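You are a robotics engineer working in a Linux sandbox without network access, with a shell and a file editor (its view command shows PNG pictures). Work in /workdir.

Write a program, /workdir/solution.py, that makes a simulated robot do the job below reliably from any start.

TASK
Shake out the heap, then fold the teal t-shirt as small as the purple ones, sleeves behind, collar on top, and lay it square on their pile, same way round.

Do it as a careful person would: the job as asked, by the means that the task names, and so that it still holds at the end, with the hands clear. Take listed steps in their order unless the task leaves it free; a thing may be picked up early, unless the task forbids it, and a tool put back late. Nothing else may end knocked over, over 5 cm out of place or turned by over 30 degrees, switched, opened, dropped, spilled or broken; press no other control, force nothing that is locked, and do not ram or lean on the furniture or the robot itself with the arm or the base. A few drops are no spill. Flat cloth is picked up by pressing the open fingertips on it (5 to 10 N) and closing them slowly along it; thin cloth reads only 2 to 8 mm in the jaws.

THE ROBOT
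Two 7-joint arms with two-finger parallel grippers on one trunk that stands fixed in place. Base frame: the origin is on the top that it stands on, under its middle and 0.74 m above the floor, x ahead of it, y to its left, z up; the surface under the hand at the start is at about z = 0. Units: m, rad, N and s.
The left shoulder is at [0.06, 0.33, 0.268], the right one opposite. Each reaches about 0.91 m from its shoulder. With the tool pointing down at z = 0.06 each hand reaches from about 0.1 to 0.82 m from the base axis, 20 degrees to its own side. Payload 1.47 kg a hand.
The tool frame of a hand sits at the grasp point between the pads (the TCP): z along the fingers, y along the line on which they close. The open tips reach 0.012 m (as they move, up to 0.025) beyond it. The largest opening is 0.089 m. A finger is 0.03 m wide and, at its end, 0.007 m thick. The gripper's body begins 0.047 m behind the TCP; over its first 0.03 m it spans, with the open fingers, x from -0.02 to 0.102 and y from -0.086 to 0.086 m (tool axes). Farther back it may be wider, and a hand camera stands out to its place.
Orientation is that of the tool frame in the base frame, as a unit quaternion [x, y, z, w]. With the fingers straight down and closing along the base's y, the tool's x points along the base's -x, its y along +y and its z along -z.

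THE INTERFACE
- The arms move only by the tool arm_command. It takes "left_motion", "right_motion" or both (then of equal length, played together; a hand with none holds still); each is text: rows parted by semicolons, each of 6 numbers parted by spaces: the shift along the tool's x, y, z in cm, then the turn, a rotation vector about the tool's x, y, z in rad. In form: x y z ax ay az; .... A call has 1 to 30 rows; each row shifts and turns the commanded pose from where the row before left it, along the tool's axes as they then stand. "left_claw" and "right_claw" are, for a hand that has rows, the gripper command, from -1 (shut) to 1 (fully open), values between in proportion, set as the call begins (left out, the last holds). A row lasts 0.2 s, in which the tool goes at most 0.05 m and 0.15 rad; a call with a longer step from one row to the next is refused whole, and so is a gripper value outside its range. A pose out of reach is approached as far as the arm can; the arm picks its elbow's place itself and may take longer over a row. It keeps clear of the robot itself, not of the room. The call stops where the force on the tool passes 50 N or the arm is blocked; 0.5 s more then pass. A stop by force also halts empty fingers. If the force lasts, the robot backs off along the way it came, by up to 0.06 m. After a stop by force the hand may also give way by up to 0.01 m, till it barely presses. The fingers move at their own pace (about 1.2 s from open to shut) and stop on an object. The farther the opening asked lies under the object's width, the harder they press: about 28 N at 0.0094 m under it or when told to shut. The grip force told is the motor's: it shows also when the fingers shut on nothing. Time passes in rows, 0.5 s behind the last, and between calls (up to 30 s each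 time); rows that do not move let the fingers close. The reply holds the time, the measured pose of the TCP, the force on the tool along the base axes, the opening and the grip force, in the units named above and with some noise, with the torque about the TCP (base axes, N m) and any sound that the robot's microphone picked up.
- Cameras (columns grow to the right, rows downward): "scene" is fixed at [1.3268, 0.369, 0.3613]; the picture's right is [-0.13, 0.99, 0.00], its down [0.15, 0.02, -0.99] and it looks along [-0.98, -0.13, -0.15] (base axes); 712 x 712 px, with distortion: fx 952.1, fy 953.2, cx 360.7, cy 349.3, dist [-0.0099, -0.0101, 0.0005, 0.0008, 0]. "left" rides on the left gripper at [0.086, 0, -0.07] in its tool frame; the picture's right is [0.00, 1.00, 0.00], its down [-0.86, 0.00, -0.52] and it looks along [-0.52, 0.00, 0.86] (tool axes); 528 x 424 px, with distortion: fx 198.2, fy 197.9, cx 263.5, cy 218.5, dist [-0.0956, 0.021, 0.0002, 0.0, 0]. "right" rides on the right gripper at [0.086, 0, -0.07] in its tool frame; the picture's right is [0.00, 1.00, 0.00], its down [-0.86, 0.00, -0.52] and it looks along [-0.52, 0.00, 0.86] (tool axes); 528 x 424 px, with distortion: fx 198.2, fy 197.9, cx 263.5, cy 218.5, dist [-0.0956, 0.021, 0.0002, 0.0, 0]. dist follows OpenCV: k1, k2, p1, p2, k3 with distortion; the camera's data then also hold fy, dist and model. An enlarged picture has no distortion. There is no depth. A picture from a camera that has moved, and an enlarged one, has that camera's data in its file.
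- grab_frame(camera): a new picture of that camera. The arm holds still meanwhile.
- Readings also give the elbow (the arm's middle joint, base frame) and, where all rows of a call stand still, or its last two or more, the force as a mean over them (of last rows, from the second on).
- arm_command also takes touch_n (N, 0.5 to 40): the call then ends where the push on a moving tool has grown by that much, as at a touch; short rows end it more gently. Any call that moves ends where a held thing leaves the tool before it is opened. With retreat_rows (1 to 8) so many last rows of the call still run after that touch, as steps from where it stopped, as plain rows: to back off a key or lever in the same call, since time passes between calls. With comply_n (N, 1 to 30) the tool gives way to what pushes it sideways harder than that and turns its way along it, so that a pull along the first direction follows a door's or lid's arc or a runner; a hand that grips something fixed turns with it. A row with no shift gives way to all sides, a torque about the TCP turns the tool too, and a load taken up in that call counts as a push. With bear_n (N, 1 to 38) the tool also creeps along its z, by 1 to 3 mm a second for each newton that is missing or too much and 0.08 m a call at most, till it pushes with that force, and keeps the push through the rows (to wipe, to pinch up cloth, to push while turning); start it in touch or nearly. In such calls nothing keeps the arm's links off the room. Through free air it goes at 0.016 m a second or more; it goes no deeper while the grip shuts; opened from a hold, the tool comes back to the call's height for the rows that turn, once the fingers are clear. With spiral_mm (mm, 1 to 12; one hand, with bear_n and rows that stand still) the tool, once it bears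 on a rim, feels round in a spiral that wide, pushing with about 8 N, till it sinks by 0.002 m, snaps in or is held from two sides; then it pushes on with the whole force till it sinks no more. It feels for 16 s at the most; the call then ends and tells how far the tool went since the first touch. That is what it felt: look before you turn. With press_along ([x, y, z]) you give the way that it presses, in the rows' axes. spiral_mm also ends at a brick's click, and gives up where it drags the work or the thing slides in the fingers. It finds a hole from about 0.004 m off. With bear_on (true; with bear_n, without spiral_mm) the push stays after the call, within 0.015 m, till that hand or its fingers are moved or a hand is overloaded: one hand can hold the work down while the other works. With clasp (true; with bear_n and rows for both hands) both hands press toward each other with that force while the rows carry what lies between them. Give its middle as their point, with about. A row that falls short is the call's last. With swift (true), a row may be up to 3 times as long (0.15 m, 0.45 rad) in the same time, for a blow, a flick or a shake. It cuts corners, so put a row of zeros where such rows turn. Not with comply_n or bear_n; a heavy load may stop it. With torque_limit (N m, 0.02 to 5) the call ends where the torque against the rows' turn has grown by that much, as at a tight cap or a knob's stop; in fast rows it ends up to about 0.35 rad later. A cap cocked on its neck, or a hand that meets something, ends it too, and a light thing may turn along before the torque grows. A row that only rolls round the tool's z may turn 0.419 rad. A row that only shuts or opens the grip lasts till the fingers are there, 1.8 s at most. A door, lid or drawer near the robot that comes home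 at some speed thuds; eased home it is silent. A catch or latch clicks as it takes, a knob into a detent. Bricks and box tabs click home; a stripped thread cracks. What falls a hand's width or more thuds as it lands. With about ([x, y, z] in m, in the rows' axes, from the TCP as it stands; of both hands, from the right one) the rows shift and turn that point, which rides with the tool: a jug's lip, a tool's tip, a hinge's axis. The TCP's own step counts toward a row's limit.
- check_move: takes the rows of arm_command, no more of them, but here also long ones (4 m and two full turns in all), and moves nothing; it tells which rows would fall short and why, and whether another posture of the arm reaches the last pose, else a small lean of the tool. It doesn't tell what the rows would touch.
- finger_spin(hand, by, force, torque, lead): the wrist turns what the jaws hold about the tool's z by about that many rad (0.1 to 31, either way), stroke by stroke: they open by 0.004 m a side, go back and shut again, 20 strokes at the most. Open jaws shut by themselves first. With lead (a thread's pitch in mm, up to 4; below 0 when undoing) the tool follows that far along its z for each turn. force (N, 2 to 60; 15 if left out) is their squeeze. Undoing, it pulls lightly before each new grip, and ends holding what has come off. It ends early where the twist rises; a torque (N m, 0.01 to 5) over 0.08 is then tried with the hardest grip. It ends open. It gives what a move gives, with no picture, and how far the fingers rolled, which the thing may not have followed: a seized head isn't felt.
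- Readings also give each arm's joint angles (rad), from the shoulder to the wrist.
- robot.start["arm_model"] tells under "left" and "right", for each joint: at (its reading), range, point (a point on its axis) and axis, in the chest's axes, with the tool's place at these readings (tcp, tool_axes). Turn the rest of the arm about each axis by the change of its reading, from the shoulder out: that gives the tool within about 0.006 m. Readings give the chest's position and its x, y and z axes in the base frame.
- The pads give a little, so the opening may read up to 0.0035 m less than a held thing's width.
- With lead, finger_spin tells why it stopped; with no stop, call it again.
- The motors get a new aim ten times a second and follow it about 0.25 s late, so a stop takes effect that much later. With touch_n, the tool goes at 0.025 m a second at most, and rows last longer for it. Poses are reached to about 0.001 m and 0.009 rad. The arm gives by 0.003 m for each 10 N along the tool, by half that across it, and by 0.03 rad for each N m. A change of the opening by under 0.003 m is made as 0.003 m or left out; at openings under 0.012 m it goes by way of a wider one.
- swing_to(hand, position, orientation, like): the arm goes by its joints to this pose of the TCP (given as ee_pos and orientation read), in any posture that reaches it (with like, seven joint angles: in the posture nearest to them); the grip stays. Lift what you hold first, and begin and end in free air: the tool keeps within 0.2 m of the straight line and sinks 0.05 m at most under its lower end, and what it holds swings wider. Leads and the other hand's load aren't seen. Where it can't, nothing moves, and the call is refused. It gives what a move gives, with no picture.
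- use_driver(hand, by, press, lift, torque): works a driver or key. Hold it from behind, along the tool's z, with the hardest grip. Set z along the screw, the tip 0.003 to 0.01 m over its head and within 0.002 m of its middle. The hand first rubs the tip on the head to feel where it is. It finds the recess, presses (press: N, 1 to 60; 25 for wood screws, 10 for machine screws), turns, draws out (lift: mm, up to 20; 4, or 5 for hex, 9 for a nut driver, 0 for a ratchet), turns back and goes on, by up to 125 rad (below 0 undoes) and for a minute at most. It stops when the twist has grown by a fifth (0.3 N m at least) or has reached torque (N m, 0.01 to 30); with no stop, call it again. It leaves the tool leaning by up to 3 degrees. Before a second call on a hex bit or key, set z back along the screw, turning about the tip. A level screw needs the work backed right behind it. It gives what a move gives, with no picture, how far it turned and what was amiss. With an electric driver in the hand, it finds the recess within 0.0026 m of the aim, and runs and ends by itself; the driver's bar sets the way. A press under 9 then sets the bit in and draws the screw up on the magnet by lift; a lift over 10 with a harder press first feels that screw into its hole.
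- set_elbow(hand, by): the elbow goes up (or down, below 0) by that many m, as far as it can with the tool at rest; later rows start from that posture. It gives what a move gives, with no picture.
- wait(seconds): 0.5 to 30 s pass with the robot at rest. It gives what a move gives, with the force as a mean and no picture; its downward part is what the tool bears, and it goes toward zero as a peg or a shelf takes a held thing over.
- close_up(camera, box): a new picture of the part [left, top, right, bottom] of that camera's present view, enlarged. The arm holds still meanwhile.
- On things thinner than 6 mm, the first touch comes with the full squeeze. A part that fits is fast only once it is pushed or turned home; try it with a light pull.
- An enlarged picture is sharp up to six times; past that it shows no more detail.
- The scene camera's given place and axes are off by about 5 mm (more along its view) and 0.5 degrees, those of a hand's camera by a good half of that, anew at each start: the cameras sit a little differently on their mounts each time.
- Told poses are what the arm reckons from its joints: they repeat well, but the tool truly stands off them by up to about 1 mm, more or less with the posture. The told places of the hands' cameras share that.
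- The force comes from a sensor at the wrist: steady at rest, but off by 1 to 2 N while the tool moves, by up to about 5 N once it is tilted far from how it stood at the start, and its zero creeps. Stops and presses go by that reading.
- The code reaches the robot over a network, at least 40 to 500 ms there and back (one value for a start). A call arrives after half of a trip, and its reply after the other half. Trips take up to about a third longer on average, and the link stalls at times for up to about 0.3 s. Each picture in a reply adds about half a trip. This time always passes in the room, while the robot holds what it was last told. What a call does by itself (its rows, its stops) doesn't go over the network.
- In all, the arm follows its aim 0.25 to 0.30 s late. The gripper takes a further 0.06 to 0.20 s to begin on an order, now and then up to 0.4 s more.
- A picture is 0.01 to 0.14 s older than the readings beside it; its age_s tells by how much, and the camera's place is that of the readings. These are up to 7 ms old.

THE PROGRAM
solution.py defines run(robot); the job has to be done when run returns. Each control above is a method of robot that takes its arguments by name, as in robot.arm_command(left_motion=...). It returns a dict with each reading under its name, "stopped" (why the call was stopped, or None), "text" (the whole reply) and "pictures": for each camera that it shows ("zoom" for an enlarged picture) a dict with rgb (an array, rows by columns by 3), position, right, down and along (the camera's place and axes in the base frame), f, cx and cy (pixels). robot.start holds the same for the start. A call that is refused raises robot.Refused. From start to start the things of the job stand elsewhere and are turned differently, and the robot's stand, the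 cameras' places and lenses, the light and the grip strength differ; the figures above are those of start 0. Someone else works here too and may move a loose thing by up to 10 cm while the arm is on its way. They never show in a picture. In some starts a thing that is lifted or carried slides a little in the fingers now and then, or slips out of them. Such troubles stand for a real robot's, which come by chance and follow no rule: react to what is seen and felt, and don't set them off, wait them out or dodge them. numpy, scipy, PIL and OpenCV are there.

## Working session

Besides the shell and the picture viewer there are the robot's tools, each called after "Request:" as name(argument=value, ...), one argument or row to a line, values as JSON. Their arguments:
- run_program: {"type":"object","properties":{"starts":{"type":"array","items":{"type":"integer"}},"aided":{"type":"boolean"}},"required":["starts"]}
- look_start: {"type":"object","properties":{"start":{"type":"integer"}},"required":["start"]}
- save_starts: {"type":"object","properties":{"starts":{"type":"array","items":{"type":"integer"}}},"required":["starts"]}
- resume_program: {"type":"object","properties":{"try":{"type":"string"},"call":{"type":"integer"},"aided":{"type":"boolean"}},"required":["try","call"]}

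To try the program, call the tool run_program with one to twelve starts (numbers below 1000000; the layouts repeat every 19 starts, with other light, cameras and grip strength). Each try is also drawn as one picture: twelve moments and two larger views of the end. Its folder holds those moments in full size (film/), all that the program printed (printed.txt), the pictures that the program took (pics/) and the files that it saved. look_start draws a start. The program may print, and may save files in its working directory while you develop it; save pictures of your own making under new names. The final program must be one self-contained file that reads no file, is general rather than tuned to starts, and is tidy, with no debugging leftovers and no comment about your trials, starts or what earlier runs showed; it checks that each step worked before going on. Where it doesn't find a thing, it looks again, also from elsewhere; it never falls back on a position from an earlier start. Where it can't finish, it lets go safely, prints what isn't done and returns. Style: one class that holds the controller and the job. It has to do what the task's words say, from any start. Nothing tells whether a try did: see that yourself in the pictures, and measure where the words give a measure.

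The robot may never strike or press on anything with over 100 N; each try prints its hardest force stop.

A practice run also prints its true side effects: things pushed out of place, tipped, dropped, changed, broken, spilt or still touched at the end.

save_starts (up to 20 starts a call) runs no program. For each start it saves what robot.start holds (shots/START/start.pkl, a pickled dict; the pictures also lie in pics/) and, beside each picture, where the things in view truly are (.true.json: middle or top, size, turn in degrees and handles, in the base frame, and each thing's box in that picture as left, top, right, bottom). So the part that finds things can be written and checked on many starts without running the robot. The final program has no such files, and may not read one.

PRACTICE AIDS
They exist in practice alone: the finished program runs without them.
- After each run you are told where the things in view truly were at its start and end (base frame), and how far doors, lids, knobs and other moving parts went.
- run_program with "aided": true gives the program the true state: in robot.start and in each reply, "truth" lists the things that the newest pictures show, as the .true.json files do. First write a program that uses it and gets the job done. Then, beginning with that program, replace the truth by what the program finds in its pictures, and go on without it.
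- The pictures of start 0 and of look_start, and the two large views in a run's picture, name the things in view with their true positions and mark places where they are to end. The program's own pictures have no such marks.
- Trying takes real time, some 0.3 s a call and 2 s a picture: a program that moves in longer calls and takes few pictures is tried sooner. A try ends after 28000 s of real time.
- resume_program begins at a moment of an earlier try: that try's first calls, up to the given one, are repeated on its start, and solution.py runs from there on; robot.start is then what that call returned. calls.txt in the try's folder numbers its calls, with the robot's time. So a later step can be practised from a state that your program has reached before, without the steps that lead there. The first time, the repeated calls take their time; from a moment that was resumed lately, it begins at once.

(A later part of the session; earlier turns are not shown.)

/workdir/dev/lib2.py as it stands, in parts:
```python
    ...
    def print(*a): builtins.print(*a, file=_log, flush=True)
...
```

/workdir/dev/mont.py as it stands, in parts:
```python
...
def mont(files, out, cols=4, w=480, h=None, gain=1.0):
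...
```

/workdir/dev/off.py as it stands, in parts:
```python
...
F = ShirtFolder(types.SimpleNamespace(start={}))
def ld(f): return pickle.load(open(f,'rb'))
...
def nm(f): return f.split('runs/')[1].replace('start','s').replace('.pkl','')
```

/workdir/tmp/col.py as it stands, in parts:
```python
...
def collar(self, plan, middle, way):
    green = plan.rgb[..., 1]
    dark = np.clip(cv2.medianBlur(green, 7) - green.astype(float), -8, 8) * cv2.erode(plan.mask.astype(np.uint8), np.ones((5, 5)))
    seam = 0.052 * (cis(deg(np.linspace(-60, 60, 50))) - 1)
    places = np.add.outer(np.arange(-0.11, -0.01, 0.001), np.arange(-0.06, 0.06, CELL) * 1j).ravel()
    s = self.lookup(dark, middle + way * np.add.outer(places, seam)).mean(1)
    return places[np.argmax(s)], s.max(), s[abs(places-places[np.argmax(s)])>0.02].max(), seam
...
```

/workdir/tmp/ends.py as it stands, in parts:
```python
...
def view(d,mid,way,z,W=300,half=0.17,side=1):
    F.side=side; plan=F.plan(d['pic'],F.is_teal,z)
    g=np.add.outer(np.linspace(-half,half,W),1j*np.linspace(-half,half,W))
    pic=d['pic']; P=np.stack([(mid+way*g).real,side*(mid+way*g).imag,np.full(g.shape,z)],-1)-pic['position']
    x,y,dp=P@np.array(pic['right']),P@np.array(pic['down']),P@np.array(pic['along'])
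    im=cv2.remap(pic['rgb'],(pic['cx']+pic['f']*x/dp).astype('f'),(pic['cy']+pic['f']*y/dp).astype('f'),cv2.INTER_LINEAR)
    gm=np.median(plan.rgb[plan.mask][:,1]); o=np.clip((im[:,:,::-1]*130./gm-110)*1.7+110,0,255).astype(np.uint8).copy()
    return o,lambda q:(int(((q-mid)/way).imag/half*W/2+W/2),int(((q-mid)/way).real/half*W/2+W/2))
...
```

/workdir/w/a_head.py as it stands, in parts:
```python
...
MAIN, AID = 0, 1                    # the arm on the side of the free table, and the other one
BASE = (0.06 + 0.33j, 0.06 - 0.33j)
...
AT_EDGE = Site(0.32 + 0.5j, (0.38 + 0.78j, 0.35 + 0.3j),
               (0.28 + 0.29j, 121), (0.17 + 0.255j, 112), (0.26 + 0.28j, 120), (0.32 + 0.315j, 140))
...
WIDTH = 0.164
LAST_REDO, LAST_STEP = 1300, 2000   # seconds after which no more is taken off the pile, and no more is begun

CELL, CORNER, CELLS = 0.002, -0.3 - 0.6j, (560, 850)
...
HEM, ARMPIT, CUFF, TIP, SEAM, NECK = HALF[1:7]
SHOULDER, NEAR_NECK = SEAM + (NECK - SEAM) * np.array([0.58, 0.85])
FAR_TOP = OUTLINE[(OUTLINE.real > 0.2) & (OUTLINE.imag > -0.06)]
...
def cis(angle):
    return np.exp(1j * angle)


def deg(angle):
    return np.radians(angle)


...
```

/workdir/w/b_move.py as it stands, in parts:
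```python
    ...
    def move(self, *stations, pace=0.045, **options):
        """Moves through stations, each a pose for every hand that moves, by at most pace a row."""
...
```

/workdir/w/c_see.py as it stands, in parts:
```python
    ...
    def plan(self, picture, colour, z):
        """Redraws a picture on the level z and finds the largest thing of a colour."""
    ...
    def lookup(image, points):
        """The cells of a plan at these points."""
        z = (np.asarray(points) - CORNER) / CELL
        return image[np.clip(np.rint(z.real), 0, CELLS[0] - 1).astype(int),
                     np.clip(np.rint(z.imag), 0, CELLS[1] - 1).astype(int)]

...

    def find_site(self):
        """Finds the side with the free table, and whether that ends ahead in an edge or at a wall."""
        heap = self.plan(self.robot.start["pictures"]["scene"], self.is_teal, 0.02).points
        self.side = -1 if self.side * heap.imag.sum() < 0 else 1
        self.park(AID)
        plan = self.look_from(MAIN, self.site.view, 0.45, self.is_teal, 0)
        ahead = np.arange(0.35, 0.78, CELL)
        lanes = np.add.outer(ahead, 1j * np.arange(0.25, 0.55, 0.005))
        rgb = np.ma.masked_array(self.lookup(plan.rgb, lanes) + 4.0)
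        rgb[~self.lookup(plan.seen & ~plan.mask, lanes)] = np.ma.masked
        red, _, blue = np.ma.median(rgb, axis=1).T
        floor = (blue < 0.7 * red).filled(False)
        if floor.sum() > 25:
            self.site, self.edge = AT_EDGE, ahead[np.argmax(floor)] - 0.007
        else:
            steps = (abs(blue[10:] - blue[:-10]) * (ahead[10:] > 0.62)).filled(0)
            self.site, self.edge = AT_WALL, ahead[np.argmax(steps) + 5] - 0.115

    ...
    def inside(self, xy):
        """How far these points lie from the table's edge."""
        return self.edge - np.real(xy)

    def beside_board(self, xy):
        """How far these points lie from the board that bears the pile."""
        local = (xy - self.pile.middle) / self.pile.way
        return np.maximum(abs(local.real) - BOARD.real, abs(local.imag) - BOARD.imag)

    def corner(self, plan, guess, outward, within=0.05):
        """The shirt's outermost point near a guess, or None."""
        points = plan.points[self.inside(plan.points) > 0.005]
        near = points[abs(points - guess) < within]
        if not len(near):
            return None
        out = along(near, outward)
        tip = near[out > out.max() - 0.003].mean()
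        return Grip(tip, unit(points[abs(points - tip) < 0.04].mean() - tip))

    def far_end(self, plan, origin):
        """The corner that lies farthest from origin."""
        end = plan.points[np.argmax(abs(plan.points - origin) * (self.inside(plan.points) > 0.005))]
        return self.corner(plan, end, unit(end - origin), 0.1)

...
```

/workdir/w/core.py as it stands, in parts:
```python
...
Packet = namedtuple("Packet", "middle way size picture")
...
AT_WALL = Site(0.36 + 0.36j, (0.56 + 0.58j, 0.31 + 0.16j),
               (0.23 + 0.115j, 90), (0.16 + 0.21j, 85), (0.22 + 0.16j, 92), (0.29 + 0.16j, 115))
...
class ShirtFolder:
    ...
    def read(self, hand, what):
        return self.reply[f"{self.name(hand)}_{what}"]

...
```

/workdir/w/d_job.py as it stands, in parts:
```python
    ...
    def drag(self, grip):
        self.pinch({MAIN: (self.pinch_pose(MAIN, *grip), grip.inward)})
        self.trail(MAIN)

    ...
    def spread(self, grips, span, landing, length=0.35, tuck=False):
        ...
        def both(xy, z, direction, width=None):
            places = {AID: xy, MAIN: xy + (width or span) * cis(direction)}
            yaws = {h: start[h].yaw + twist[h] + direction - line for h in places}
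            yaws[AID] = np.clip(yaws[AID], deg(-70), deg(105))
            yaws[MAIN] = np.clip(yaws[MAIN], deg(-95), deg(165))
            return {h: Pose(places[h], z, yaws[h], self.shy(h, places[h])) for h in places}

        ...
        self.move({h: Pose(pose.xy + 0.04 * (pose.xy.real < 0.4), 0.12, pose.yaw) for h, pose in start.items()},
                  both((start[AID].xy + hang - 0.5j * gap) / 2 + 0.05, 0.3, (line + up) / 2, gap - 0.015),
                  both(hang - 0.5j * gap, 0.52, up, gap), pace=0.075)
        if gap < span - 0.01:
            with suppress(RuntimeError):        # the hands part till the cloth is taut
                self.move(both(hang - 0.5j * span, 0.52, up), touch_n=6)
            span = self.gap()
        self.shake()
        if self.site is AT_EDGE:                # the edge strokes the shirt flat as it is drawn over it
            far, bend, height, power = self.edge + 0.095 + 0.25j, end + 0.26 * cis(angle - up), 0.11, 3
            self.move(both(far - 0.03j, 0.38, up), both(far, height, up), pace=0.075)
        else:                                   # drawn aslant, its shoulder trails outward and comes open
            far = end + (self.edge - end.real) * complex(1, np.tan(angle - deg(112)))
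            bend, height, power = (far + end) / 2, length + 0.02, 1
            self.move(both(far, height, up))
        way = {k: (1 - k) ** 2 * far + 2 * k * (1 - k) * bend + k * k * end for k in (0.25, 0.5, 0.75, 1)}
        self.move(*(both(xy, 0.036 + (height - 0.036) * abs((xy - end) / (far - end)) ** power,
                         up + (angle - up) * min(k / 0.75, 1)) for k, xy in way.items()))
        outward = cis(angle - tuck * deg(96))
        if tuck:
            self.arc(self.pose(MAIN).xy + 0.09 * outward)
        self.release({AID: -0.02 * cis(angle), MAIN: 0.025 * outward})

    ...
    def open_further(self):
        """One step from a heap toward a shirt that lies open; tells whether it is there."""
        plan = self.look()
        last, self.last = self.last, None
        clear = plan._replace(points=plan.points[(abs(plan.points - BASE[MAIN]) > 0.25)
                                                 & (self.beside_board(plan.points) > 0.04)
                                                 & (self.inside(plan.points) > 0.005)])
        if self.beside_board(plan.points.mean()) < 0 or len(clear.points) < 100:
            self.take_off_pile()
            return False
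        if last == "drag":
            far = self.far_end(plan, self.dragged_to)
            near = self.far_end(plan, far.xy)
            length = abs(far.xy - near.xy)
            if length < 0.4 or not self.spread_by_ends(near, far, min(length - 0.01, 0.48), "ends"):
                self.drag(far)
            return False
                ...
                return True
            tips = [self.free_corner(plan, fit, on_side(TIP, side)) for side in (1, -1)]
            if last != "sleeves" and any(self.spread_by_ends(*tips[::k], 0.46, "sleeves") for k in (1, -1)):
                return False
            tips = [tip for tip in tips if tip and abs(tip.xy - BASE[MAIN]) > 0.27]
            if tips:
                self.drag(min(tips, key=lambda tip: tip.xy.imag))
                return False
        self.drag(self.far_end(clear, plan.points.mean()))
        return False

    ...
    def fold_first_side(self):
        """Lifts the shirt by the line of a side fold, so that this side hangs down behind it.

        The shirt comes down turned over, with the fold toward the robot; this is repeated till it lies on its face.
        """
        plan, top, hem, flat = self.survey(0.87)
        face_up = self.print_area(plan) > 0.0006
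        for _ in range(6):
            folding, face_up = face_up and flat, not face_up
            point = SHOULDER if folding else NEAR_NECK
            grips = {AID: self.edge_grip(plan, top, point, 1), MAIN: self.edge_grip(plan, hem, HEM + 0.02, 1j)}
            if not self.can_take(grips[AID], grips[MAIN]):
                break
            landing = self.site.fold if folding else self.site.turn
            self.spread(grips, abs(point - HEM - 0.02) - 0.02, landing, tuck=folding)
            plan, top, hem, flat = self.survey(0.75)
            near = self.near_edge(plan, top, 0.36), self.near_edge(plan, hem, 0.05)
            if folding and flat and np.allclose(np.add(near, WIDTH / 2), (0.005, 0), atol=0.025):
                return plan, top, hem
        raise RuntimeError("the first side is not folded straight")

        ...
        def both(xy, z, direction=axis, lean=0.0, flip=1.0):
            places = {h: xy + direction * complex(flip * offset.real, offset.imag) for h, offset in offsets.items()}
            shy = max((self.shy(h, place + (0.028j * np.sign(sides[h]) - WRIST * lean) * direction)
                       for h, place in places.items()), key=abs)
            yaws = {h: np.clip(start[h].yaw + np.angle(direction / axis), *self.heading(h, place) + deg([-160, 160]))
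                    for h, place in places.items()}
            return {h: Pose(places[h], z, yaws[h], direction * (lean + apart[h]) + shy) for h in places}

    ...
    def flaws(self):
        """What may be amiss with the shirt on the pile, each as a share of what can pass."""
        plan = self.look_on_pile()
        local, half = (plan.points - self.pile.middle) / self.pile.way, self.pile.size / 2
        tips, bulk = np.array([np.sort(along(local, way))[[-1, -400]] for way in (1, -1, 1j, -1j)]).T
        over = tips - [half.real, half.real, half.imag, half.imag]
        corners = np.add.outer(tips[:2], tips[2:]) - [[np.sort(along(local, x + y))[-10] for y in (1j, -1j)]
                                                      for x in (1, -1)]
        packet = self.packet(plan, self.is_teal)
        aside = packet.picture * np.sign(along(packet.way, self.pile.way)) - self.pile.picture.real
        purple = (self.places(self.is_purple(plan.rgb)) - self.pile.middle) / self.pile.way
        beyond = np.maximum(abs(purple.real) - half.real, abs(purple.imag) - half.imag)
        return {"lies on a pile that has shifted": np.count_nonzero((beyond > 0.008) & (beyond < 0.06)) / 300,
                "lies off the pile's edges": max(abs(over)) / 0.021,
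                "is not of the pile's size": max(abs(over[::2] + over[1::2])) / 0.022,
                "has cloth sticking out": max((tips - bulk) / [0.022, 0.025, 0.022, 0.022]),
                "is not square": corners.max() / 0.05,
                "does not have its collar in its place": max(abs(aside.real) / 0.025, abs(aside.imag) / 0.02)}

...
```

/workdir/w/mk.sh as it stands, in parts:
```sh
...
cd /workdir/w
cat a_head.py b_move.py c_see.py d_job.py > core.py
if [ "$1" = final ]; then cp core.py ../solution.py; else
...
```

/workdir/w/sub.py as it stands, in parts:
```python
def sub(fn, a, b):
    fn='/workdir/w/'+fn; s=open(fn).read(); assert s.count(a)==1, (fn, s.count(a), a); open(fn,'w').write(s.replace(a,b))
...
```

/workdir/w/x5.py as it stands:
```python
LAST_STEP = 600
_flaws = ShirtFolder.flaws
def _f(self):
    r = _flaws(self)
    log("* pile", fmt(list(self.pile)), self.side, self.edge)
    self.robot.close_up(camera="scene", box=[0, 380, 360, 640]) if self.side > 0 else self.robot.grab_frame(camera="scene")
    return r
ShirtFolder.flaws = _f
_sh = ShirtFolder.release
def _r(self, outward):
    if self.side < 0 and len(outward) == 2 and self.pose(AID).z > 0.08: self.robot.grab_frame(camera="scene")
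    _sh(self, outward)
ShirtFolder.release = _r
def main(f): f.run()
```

View /workdir/tmp/a.jpg

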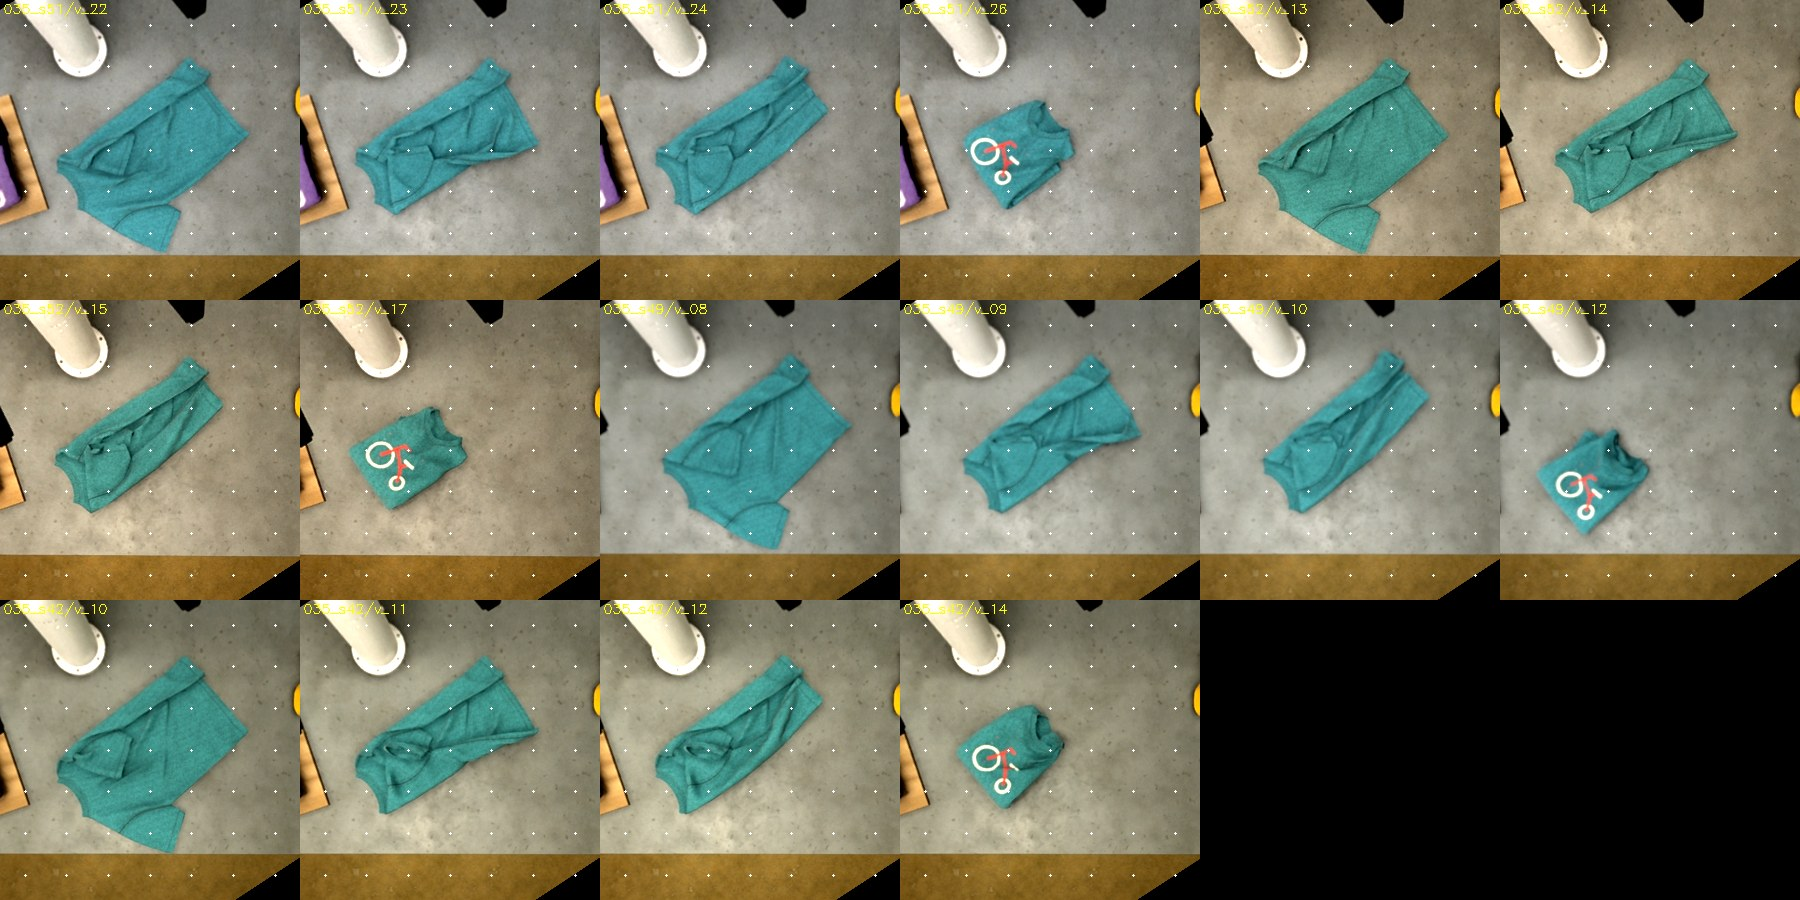

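```bash
cd /workdir; cat w/lg.sh; w/lg.sh 033 | grep -A2 -E 'start(112|131|150)' | cut -c1-2500; w/lg.sh 030 | grep -A1 -E 'start(36|55|74|93)' | cut -c1-2500; grep -A1 "AT_WALL =" runs/030_start55/solution.py runs/033_start112/solution.py; cat tmp/seq.py
```

```text
#!/bin/bash
# compact summary of a run's logs: lg.sh RUN [starts...]
r=$1; shift; ds=""; if [ $# = 0 ]; then ds=$(ls -d runs/${r}_start* | sort -V); else for k in "$@"; do ds="$ds runs/${r}_start$k"; done; fi
for d in $ds; do echo -n "=== ${d#runs/}: "; python3 - $d/log.txt <<'P'
import sys,re
o=[];ex=9;t=0;rt=0
for l in open(sys.argv[1]):
    m=re.search(r' t=([\d.]+)/(\d+).* e=\[ *(-?[\d.]+)',l)
    if m: t=m[1]; rt=m[2]; ex=min(ex,float(m[3])); continue
    m=re.match(r'  #(\d+) PIC v_(\d+)',l)
    if m: o.append('| v%s#%s'%(m[2],m[1])); continue
    m=re.match(r'= fit_(creased|outline) .*th=(\S+) .*sc=(\S+?)\)',l)
    if m:
        if (m[1]=='outline' and float(m[3])<0.87 or 'FOLD_SECOND_SIDE' in o[-6:]) or (m[1]!='outline' and float(m[3])>0.8): o.append('%s(%s %.2f)'%(m[1][0],m[2],float(m[3])))
        continue
    m=re.match(r'= (shows_print|print_area|near_edge) (\S+)',l)
    if m: o.append({'s':'p','p':'p','n':'n'}[m[1][0]]+m[2][:6]); continue
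    m=re.match(r'= survey .*?th=(\S+) .*?sc=(\S+?)\).*th=(\S+) .*sc=(\S+?)\) (\w+)',l)
    if m: o.append('S(%s %.2f %s %.2f %s)'%(m[1],float(m[2]),m[3],float(m[4]),'flat' if m[5]=='True' else 'ROLL')); continue
    if l.startswith('= flaws'): o.append('\n   '+l.strip()+'\n'); continue
    m=re.match(r'> (\w+)',l)
    if m:
        n={'spread_by_side':'side?','spread_by_shoulder':'sh?','spread':'SPREAD','drag':'DRAG','pinch':'','trail':'','smooth':'sm'}.get(m[1],m[1].upper())
        if n: o.append(n)
        continue
    if l.startswith('!'):
        x='!'+l.split(':',1)[1].strip()[:70]
        if x not in o[-1:]: o.append(x)
    elif l.startswith(('FLAGS','*')) or 'Error' in l: o.append(l.strip()[:150])
    elif 'REFUSED' in l: o.append('REF')
print('t=%s/%s elbow %.2f'%(t,rt,ex),' '.join(o))
P
done
=== 033_start112: t=436.4/2641 elbow -0.12 | v01#3 | v02#6 | v03#8 | v04#11 DRAG | v05#24 DRAG | v06#37 SPREAD | v07#60 c(-175 0.94) SPREAD FOLD_FIRST_SIDE | v08#78 o(-108 0.80) S(-87 0.98 -108 0.80 ROLL) p0.003 SPREAD | v09#107 S(-111 0.93 -112 1.00 flat) n-0.046 n-0.127 SPREAD | v10#130 S(-106 0.98 -99 1.00 flat) n-0.061 n-0.128 SPREAD | v11#149 S(-78 0.93 -72 1.00 flat) n-0.081 n-0.085 FOLD_SECOND_SIDE n-0.081 n-0.085 | v12#160 | v13#171 o(-76 1.00) FOLD_IN_HALF LAY_ON_PILE | v14#188 | v15#192 | v16#203 | v17#210 
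   = flaws {lies on a pile that has shifted:0.000 lies off the pile's edges:0.292 is not of the pile's size:0.442 has cloth sticking out:0.725 is not square:0.599 does not have its collar in its place:0.575}
 * pile [(0.212,-0.078) (-1.000,0.022) (0.229,0.190) (0.055,0.001)] -1 0.6490000000000004 | v18#211
=== 033_start131: t=587.0/3081 elbow -0.13 | v01#3 | v02#6 | v03#8 | v04#11 DRAG | v05#24 DRAG | v06#37 SPREAD | v07#55 c(-177 0.95) SPREAD FOLD_FIRST_SIDE | v08#73 S(-93 0.95 -89 0.93 ROLL) p0.004 SPREAD | v09#97 S(-113 0.90 -106 1.00 flat) n-0.054 n-0.147 SPREAD | v10#116 S(-109 0.93 -103 1.00 flat) n-0.031 n-0.109 SPREAD | v11#135 S(-86 0.88 -78 1.00 flat) n-0.036 n-0.076 SPREAD | v12#153 S(-110 0.88 -106 1.00 flat) n-0.013 n-0.118 SPREAD | v13#172 S(-80 0.98 -85 1.00 flat) n-0.037 n-0.066 SPREAD | v14#190 o(-104 0.76) o(-104 0.76) o(-104 0.76) S(-104 0.76 -104 1.00 ROLL) n-0.029 n-0.124 !the first side is not folded straight RECOVER | v15#199 c(-108 0.91) SPREAD FOLD_FIRST_SIDE | v16#217 o(-100 0.56) S(-67 0.95 -82 1.00 ROLL) p0.000 SPREAD | v17#236 o(-100 0.71) o(-100 0.71) o(-100 0.71) !the shirt does not lie open RECOVER | v18#245 c(-112 0.90) SPREAD FOLD_FIRST_SIDE | v19#264 o(-69 0.78) o(-98 0.56) o(-69 0.78) !the shirt does not lie open RECOVER | v20#273 c(172 0.81) DRAG | v21#286 SPREAD | v22#304 DRAG
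=== 033_start150: t=762.5/3919 elbow -0.12 | v01#3 | v02#6 | v03#8 | v04#11 DRAG | v05#24 DRAG | v06#37 SPREAD | v07#55 c(-26 0.89) SPREAD FOLD_FIRST_SIDE | v08#78 o(-116 0.51) o(-116 0.51) o(-47 0.66) !the shirt does not lie open RECOVER | v09#87 c(156 0.86) DRAG | v10#100 DRAG | v11#113 DRAG | v12#126 DRAG | v13#139 SPREAD | v14#157 c(-48 0.94) SPREAD | v15#176 c(-179 0.93) SPREAD FOLD_FIRST_SIDE | v16#199 o(-103 0.76) o(-103 0.76) o(-103 0.76) !the shirt does not lie open RECOVER | v17#208 c(-79 0.89) SPREAD FOLD_FIRST_SIDE | v18#226 o(-88 0.87) S(-76 0.95 -88 0.87 ROLL) p0.000 SPREAD | v19#245 o(-113 0.85) o(-113 0.85) o(-113 0.85) S(-113 0.85 -101 1.00 ROLL) n-0.039 n-0.128 SPREAD | v20#263 S(-108 0.95 -101 1.00 flat) n-0.047 n-0.101 SPREAD | v21#286 S(-108 0.90 -101 1.00 flat) n-0.039 n-0.123 SPREAD | v22#310 S(-82 0.95 -82 1.00 flat) n-0.054 n-0.076 FOLD_SECOND_SIDE n-0.054 n-0.076 | v23#321 | v24#332 o(-80 0.88) FOLD_IN_HALF LAY_ON_PILE | v25#354 | v26#358 | v27#370 | v28#377 
   = flaws {lies on a pile that has shifted:0.000 lies off the pile's edges:0.199 is not of the pile's size:0.348 has cloth sticking out:0.778 is not square:0.651 does not have its collar in its place:0.554}
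 * pile [(0.208,-0.080) (-0.999,0.044) (0.233,0.191) (0.056,0.001)] -1 0.6410000000000003 | v29#378
=== 030_start36: t=663.8/2926 elbow -0.12 | v01#3 | v02#6 | v03#8 | v04#11 DRAG | v05#24 DRAG | v06#37 SPREAD | v07#55 c(-179 0.94) SPREAD FOLD_FIRST_SIDE | v08#73 o(-99 0.67) S(-92 1.00 -99 0.67 ROLL) p0.003 SPREAD | v09#92 o(-117 0.83) o(-117 0.83) o(-117 0.83) !the shirt does not lie open RECOVER | v10#101 c(-114 0.93) SPREAD FOLD_FIRST_SIDE | v11#119 o(-90 0.83) o(-90 0.81) o(-90 0.83) !the shirt does not lie open RECOVER | v12#128 c(-79 0.93) SPREAD FOLD_FIRST_SIDE | v13#151 o(-70 0.85) o(-111 0.58) o(-70 0.85) !the shirt does not lie open RECOVER | v14#160 c(-74 0.83) DRAG | v15#183 SPREAD | v16#206 c(-81 0.87) SPREAD FOLD_FIRST_SIDE | v17#224 o(-79 0.46) o(-127 0.68) o(-79 0.46) !the shirt does not lie open RECOVER | v18#233 c(-12 0.82) DRAG | v19#246 SPREAD | v20#264 c(177 0.96) SPREAD FOLD_FIRST_SIDE | v21#282 o(-110 0.80) S(-86 1.00 -110 0.80 ROLL) p0.003 SPREAD | v22#301 S(-108 0.88 -111 1.00 flat) n-0.049 n-0.125 SPREAD | v23#319 S(-108 0.90 -109 1.00 flat) n-0.029 n-0.134 SPREAD | v24#338 S(-91 0.95 -92 1.00 flat) n-0.058 n-0.076 SPREAD | v25#356 o(-106 0.85) o(-106 0.85) o(-106 0.85) !the shirt does not lie open RECOVER
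=== 030_start55: t=433.2/2378 elbow -0.12 | v01#3 | v02#6 | v03#8 | v04#11 DRAG | v05#24 DRAG | v06#37 SPREAD | v07#55 c(180 0.96) SPREAD FOLD_FIRST_SIDE | v08#73 S(-94 1.00 -79 0.93 ROLL) p0.002 SPREAD | v09#92 S(-114 0.90 -110 1.00 flat) n-0.039 n-0.142 SPREAD | v10#110 S(-107 0.93 -102 1.00 flat) n-0.048 n-0.124 SPREAD | v11#129 S(-92 0.95 -87 1.00 flat) n-0.058 n-0.068 SPREAD | v12#152 S(-104 0.93 -104 1.00 flat) n-0.038 n-0.121 SPREAD | v13#171 S(-90 0.95 -94 1.00 flat) n-0.070 n-0.074 FOLD_SECOND_SIDE n-0.070 n-0.074 | v14#182 | v15#193 o(-88 0.97) FOLD_IN_HALF LAY_ON_PILE | v16#210 | v17#214 | v18#225 | v19#232 
   = flaws [[ 0.028 -0.056  0.016 -0.001] [-0.027  0.015] [0.016 0.014 0.021 0.012] (0.040,-0.016)]
--
=== 030_start74: t=441.8/2364 elbow -0.12 | v01#3 | v02#6 | v03#8 | v04#11 DRAG | v05#24 DRAG | v06#37 SPREAD | v07#55 c(-47 0.90) SPREAD FOLD_FIRST_SIDE | v08#78 o(-76 0.51) o(-106 0.54) o(-106 0.54) !the shirt does not lie open RECOVER | v09#87 c(-6 0.90) DRAG | v10#100 SPREAD | v11#118 c(-177 0.96) SPREAD FOLD_FIRST_SIDE | v12#136 S(-97 0.98 -79 0.93 flat) p0.003 SPREAD | v13#155 S(-93 0.98 -90 1.00 flat) n-0.062 n-0.073 FOLD_SECOND_SIDE n-0.062 n-0.073 | v14#166 | v15#177 o(-92 0.87) FOLD_IN_HALF LAY_ON_PILE | v16#205 | v17#209 | v18#220 | v19#227 
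   = flaws [[ 0.028 -0.046  0.007 -0.009] [-0.017 -0.003] [0.014 0.017 0.021 0.012] (0.032,-0.008)]
--
=== 030_start93: t=485.4/2341 elbow -0.13 | v01#3 | v02#6 | v03#8 | v04#11 DRAG | v05#24 DRAG | v06#37 SPREAD | v07#55 c(180 0.93) SPREAD FOLD_FIRST_SIDE | v08#73 o(-116 0.73) S(-88 0.98 -116 0.73 ROLL) p0.004 SPREAD | v09#107 S(-109 0.93 -109 1.00 flat) n-0.053 n-0.109 SPREAD | v10#125 o(-107 0.85) o(-107 0.85) o(-107 0.85) !the shirt does not lie open RECOVER | v11#134 c(-106 0.94) SPREAD FOLD_FIRST_SIDE | v12#152 S(-74 0.95 -71 0.93 ROLL) p0.000 SPREAD | v13#171 o(-103 0.76) o(-103 0.76) o(-103 0.76) !the shirt does not lie open RECOVER | v14#180 c(-106 0.94) SPREAD FOLD_FIRST_SIDE | v15#198 S(-66 0.90 -83 1.00 ROLL) p0.000 SPREAD | v16#217 o(-95 0.78) o(-95 0.81) o(-95 0.78) !the shirt does not lie open RECOVER | v17#226 c(-107 0.92) SPREAD FOLD_FIRST_SIDE | v18#244 o(-104 0.61) S(-61 0.95 -80 1.00 ROLL) p0.000 SPREAD | v19#263 o(-95 0.76) o(-95 0.76) o(-95 0.76) !the shirt does not lie open RECOVER
runs/030_start55/solution.py:AT_WALL = Site(0.36 + 0.36j, (0.56 + 0.58j, 0.31 + 0.16j),
runs/030_start55/solution.py-               (0.23 + 0.115j, 90), (0.16 + 0.21j, 85), (0.22 + 0.16j, 92), (0.26 + 0.16j, 103))
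--
runs/033_start112/solution.py:AT_WALL = Site(0.36 + 0.36j, (0.56 + 0.58j, 0.31 + 0.16j),
runs/033_start112/solution.py-               (0.23 + 0.115j, 90), (0.16 + 0.21j, 85), (0.22 + 0.16j, 92), (0.29 + 0.16j, 115))
# Q, sleeve, strip, packet and pile pictures of each attempt, turned upright: seq.py RUN [starts]
exec(open('/workdir/tmp/ends.py').read().split("if __na"+"me__")[0])
def attempts(run):
    for dd in sorted(glob.glob('runs/%s_start*'%run),key=lambda s:int(s.split('start')[1])):
        pics=[]; cur=None
        for l in open(dd+'/log.txt'):
            m=re.search(r'PIC (v_\d+) (\w+)',l)
            if m and (m[2]!='scene'):
                pics.append(dd+'/'+m[1]+'.pkl')
                if cur: cur['p'].append(pics[-1])
            if l.startswith('> fold_second_side'): cur=dict(p=[pics[-1]],dd=dd)
            if cur and l.startswith('> fold_in_half'):
                m=re.search(r'O=\((\S+?),(\S+?)\) th=(\S+)',l); cur['O']=complex(float(m[1]),float(m[2])); cur['ax']=cis(deg(float(m[3])))
            if cur and l.startswith('= flaws'): cur['fl']=l
            if cur and l.startswith('* pile'): cur['pile']=Packet(*cplx(l)[:4]); yield cur; cur=None
            if l.startswith('> recover'): cur=None
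def tile(f,mid,way,z,half,W,rect=None):
    d=ld(f); o,px=view(d,mid,way,z,W,half,side_of(f))
    if rect: cv2.rectangle(o,px(mid-way*rect),px(mid+way*rect),(255,255,255),1)
    cv2.putText(o,nm(f),(3,13),0,0.45,(0,255,255),1); return o
if __name__=='__main__':
    ims=[]; A=[a for a in attempts(sys.argv[1]) if len(sys.argv)==2 or a['dd'].split('start')[1] in sys.argv[2:]]; W=360
    for a in A:
        mid=a['O']+a['ax']*0.215
        for f in a['p'][:3]: ims.append(tile(f,mid,-a['ax'],0.008,0.26,W,0.215+0.087j))
        F.side=side_of(a['dd']); pk=F.packet(F.plan(ld(a['p'][-2])['pic'],F.is_teal,0.012),F.is_teal); print(nm(a['p'][-2]),np.round(pk.size,3),a['fl'].strip())
        ims.append(tile(a['p'][-2],pk.middle,a['ax'],0.012,0.2,W,0.1145+0.0945j))
        ims.append(tile(a['p'][-1],a['pile'].middle,a['pile'].way,0.06,0.2,W,0.1145+0.0945j))
    mont(ims,'/workdir/tmp/a.jpg',5,W,W)
```

```bash
cd /workdir; grep -l "lies_open" runs/*/log.txt | tail -30 | tr '\n' ' '; echo; for f in $(grep -l "lies_open" runs/*/log.txt | tail -14); do echo -n "$f: "; grep -o "lies_open': [A-Za-z0-9.]*" $f | awk '{printf "%s ", $2}'; echo; done; cat shots/0/pics/*scene*.true.json | head -c 3000
```

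```text
runs/022_start9/log.txt runs/023_start0/log.txt runs/023_start1/log.txt runs/023_start10/log.txt runs/023_start11/log.txt runs/023_start13/log.txt runs/023_start2/log.txt runs/023_start3/log.txt runs/023_start4/log.txt runs/023_start5/log.txt runs/023_start6/log.txt runs/023_start8/log.txt runs/023_start9/log.txt runs/024_start6/log.txt runs/025_start0/log.txt runs/025_start1/log.txt runs/025_start12/log.txt runs/025_start13/log.txt runs/025_start14/log.txt runs/025_start15/log.txt runs/025_start16/log.txt runs/025_start18/log.txt runs/025_start2/log.txt runs/025_start3/log.txt runs/025_start4/log.txt runs/025_start5/log.txt runs/026_start16/log.txt runs/027_start16/log.txt runs/028_start16/log.txt runs/029_start16/log.txt 
runs/025_start12/log.txt: 0.21 0.21 0.4 0.72 0.87 0.87 0.33 0.93 0.84 0.78 0.73 0.73 0.48 0.66 0.76 0.86 0.86 0.33 0.81 0.87 0.8 0.74 0.72 0.5 0.48 0.26 0.26 0.3 0.3 
runs/025_start13/log.txt: 0.19 0.19 0.19 0.4 0.4 0.43 0.43 0.39 0.61 0.76 0.84 0.83 0.81 0.78 0.54 0.53 0.29 0.29 0.33 0.33 
runs/025_start14/log.txt: 0.19 0.19 0.35 0.77 0.9 0.74 0.79 0.75 0.52 0.49 0.28 0.28 0.32 0.32 
runs/025_start15/log.txt: 0.2 0.2 0.36 0.44 0.61 0.81 0.92 0.79 0.76 0.54 0.51 0.27 0.27 0.31 0.31 
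runs/025_start16/log.txt: 0.19 0.19 0.19 0.44 0.64 0.79 0.97 0.74 0.53 0.51 0.28 0.28 0.31 0.31 
runs/025_start18/log.txt: 0.21 0.21 0.41 0.72 0.92 0.92 0.34 0.8 0.9 0.74 0.8 0.75 0.5 0.5 0.27 0.27 0.33 0.33 
runs/025_start2/log.txt: 0.2 0.2 0.39 0.63 0.73 0.83 0.83 0.37 0.82 0.88 0.77 0.72 0.7 0.51 0.47 0.25 0.25 0.26 0.26 
runs/025_start3/log.txt: 0.2 0.2 0.41 0.63 0.74 0.86 0.86 0.33 0.76 0.89 0.78 0.75 0.75 0.91 0.76 0.7 0.5 0.48 0.29 0.29 0.3 0.3 
runs/025_start4/log.txt: 0.19 0.19 0.36 0.63 0.76 0.92 0.72 0.52 0.49 0.26 0.26 0.33 0.33 
runs/025_start5/log.txt: 0.2 0.2 0.49 0.61 0.73 0.94 0.72 0.52 0.5 0.27 0.27 0.31 0.31 0.31 0.31 0.26 0.31 0.47 0.6 0.83 0.77 0.73 0.5 0.48 0.24 0.24 0.29 0.29 
runs/026_start16/log.txt: 0.74 0.52 0.49 0.26 0.26 
runs/027_start16/log.txt: 0.26 
runs/028_start16/log.txt: 0.26 0.11 0.11 0.32 0.32 
runs/029_start16/log.txt: 0.26 0.09 0.09 0.27 0.27 
{"time_s": 0.0, "things": [{"name": "teal painting t-shirt", "centre": [0.326, 0.416, 0.032], "corners": [[0.431, 0.378, 0.002], [0.315, 0.511, 0.009], [0.221, 0.42, 0.009], [0.314, 0.309, 0.006]], "top_z": 0.12, "own_corners": [[0.259, 0.417, 0.002], [0.313, 0.42, 0.001], [0.369, 0.322, 0.001], [0.268, 0.497, 0.001]], "lies_open": 0.21, "neck": [0.421, 0.394, 0.002], "box": [420, 440, 612, 585]}, {"name": "folded purple t-shirt", "centre": [0.32, 0.047, 0.04], "size": [0.189, 0.229, 0.021], "yaw": 95.0, "tilt": 0, "foot_top_z": [0.03, 0.051], "box": [88, 471, 281, 538]}, {"name": "folded purple t-shirt", "centre": [0.308, 0.04, 0.019], "size": [0.189, 0.229, 0.021], "yaw": 92.0, "tilt": 0, "foot_top_z": [0.007, 0.031], "box": [82, 493, 279, 556]}, {"name": "t-shirt board", "centre": [0.315, 0.042, 0.005], "size": [0.25, 0.29, 0.009], "yaw": 93.0, "tilt": 0, "foot_top_z": [0.0, 0.009], "box":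 [27, 488, 312, 583]}]}
```

```bash
cd /workdir/w; mkdir -p old035; cp a_head.py b_move.py c_see.py d_job.py old035/; cat sub.py; python3 - <<'EOF'
from sub import *
sub('d_job.py','''        if self.site is AT_EDGE:                # the edge strokes the shirt flat as it is drawn over it
            far, bend, height, power = self.edge + 0.095 + 0.25j, end + 0.26 * cis(angle - up), 0.11, 3
            self.move(both(far - 0.03j, 0.38, up), both(far, height, up), pace=0.075)
        else:                                   # drawn aslant, its shoulder trails outward and comes open
            far = end + (self.edge - end.real) * complex(1, np.tan(angle - deg(112)))
            bend, height, power = (far + end) / 2, length + 0.02, 1
            self.move(both(far, height, up))
''','''        if self.site is AT_EDGE:                # the edge strokes the shirt flat as it is drawn over it
            far, height, power = self.edge + 0.095 + 0.25j, 0.11, 3
            self.move(both(far - 0.03j, 0.38, up), both(far, height, up), pace=0.075)
        else:
            far, height, power = complex(self.edge, end.imag), length + 0.02, 1
            self.move(both(far, height, up))
        bend = end + 0.26 * cis(angle - up)
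''')
sub('d_job.py','''        clear = plan._replace(points=plan.points[(abs(plan.points - BASE[MAIN]) > 0.25)
                                                 & (self.beside_board(plan.points) > 0.04)
                                                 & (self.inside(plan.points) > 0.005)])
        if self.beside_board(plan.points.mean()) < 0 or len(clear.points) < 100:
''','''        if self.beside_board(plan.points.mean()) < 0:
''')
sub('d_job.py','''        self.drag(self.far_end(clear, plan.points.mean()))
''','''        points = plan.points[self.inside(plan.points) > 0.005]
        room = np.minimum(abs(points - BASE[MAIN]) - 0.21, self.beside_board(points))
        clear = points[room >= min(0.04, np.quantile(room, 0.93))]
        self.drag(self.far_end(plan._replace(points=clear), plan.points.mean()))
''')
sub('d_job.py','''            if folding and flat and np.allclose(np.add(near, WIDTH / 2), (0.005, 0), atol=0.025):''',
'''            if folding and flat and np.allclose(near, -WIDTH / 2, atol=(0.028, 0.025)):''')
sub('d_job.py','''                "does not have its collar in its place": max(abs(aside.real) / 0.025, abs(aside.imag) / 0.02)}''',
'''                "does not lie like the others": max(abs(aside.real) / 0.025, abs(aside.imag) / 0.02),
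                "has its collar off the middle": abs(self.collar(plan).imag - (tips[2] - tips[3]) / 2) / 0.023}''')
sub('c_see.py','''    def find_site(self):''','''    def collar(self, plan):
        """Where the dark seam round the collar lies, along and across the pile."""
        green = plan.rgb[..., 1]
        dark = np.clip(cv2.medianBlur(green, 7) - green.astype(float), -8, 8)
        dark *= cv2.erode(plan.mask.astype(np.uint8), np.ones((5, 5)))
        places = np.add.outer(np.arange(-0.11, -0.01, CELL / 2), 1j * np.arange(-0.06, 0.06, CELL)).ravel()
        seams = np.add.outer(places, 0.052 * (cis(deg(np.linspace(-60, 60, 50))) - 1))
        return places[np.argmax(self.lookup(dark, self.pile.middle + self.pile.way * seams).sum(1))]

    def find_site(self):''')
sub('a_head.py','np.array([0.58, 0.85])','np.array([0.53, 0.85])')
sub('a_head.py','LAST_REDO, LAST_STEP = 1300, 2000','LAST_REDO, LAST_STEP = 1600, 2400')
EOF
./mk.sh x5.py; cat ../dev/off.py; python3 -c "import numpy; print(numpy.__version__)"; python3 -c "
import numpy as np; print(np.allclose((-0.1,-0.06),-0.082,atol=(0.028,0.025)))"
```

```text
def sub(fn, a, b):
    fn='/workdir/w/'+fn; s=open(fn).read(); assert s.count(a)==1, (fn, s.count(a), a); open(fn,'w').write(s.replace(a,b))
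def between(fn, a, b, new):
    fn='/workdir/w/'+fn; s=open(fn).read(); i=s.index(a); j=s.index(b,i+1) if b else len(s); open(fn,'w').write(s[:i]+new+s[j:])
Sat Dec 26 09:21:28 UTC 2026
import pickle, glob, re, sys, types
exec(open('/workdir/w/core.py').read())
np.set_printoptions(precision=3, suppress=True, linewidth=170)
F = ShirtFolder(types.SimpleNamespace(start={}))
def ld(f): return pickle.load(open(f,'rb'))
def teal_truth(d): return [o for o in d['truth'] or [] if 'teal' in o['name']][0]
def after(run, key, nth=1):
    """pictures that come nth after a log line that starts with key"""
    for d in sorted(glob.glob('/workdir/runs/%s_start*' % run), key=lambda s:int(s.split('start')[1])):
        c=None
        for l in open(d+'/log.txt'):
            if re.match(key,l): c=0
            m=re.search(r'PIC (v_\d+)',l)
            if m and c is not None:
                c+=1
                if c==nth: yield d+'/'+m[1]+'.pkl'; c=None
def nm(f): return f.split('runs/')[1].replace('start','s').replace('.pkl','')
2.3.5
True
```

```bash
cd /workdir; cat > tmp/w1.py <<'EOF'
exec(open('/workdir/tmp/ends.py').read().split("if __na"+"me__")[0])
ims=[]
for f in ['runs/035_start169/v_04.pkl','runs/035_start207/v_04.pkl','runs/035_start188/v_04.pkl','runs/033_start112/v_04.pkl','runs/033_start131/v_04.pkl','runs/033_start150/v_04.pkl','runs/035_start207/v_06.pkl','runs/035_start207/v_08.pkl']:
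    F.side=-1; F.edge=0.645; F.site=AT_WALL; F.pile=Packet(0.21-0.078j,-1+0.02j,0.229+0.19j,0.055)
    plan=F.plan(ld(f)['pic'],F.is_teal,0.006)
    points = plan.points[F.inside(plan.points) > 0.005]
    room = np.minimum(abs(points - BASE[MAIN]) - 0.21, F.beside_board(points))
    clear = points[room >= min(0.04, np.quantile(room, 0.93))]
    g=F.far_end(plan._replace(points=clear), plan.points.mean())
    print(nm(f),len(clear),np.round(g.xy,3),np.degrees(np.angle(g.inward)).round(),abs(g.xy-BASE[0]).round(3),F.beside_board(g.xy).round(3),np.quantile(room,0.93).round(3))
    o,px=view(ld(f),0.2+0.18j,1,0.006,450,0.25,-1)
    for q in clear[::7]: cv2.circle(o,px(q),1,(0,255,255),-1)
    cv2.arrowedLine(o,px(g.xy),px(g.xy+0.04*g.inward),(0,0,255),2)
    cv2.putText(o,nm(f),(3,13),0,0.45,(0,255,255),1); ims.append(o)
mont(ims,'/workdir/tmp/a.jpg',4,450,450)
EOF
python3 tmp/w1.py
```

```text
035_s169/v_04 507 (0.278+0.216j) -124.0 0.246 0.16 0.026
035_s207/v_04 499 (0.107+0.092j) 15.0 0.243 0.032 0.029
035_s188/v_04 564 (0.285+0.218j) -112.0 0.251 0.163 0.035
033_s112/v_04 549 (0.286+0.215j) -114.0 0.254 0.159 0.037
033_s131/v_04 512 (0.28+0.218j) -117.0 0.247 0.162 0.029
033_s150/v_04 529 (0.282+0.211j) -120.0 0.252 0.156 0.034
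035_s207/v_06 488 (0.281+0.24j) -120.0 0.239 0.184 0.017
035_s207/v_08 470 (0.283+0.264j) -134.0 0.233 0.208 0.003
```

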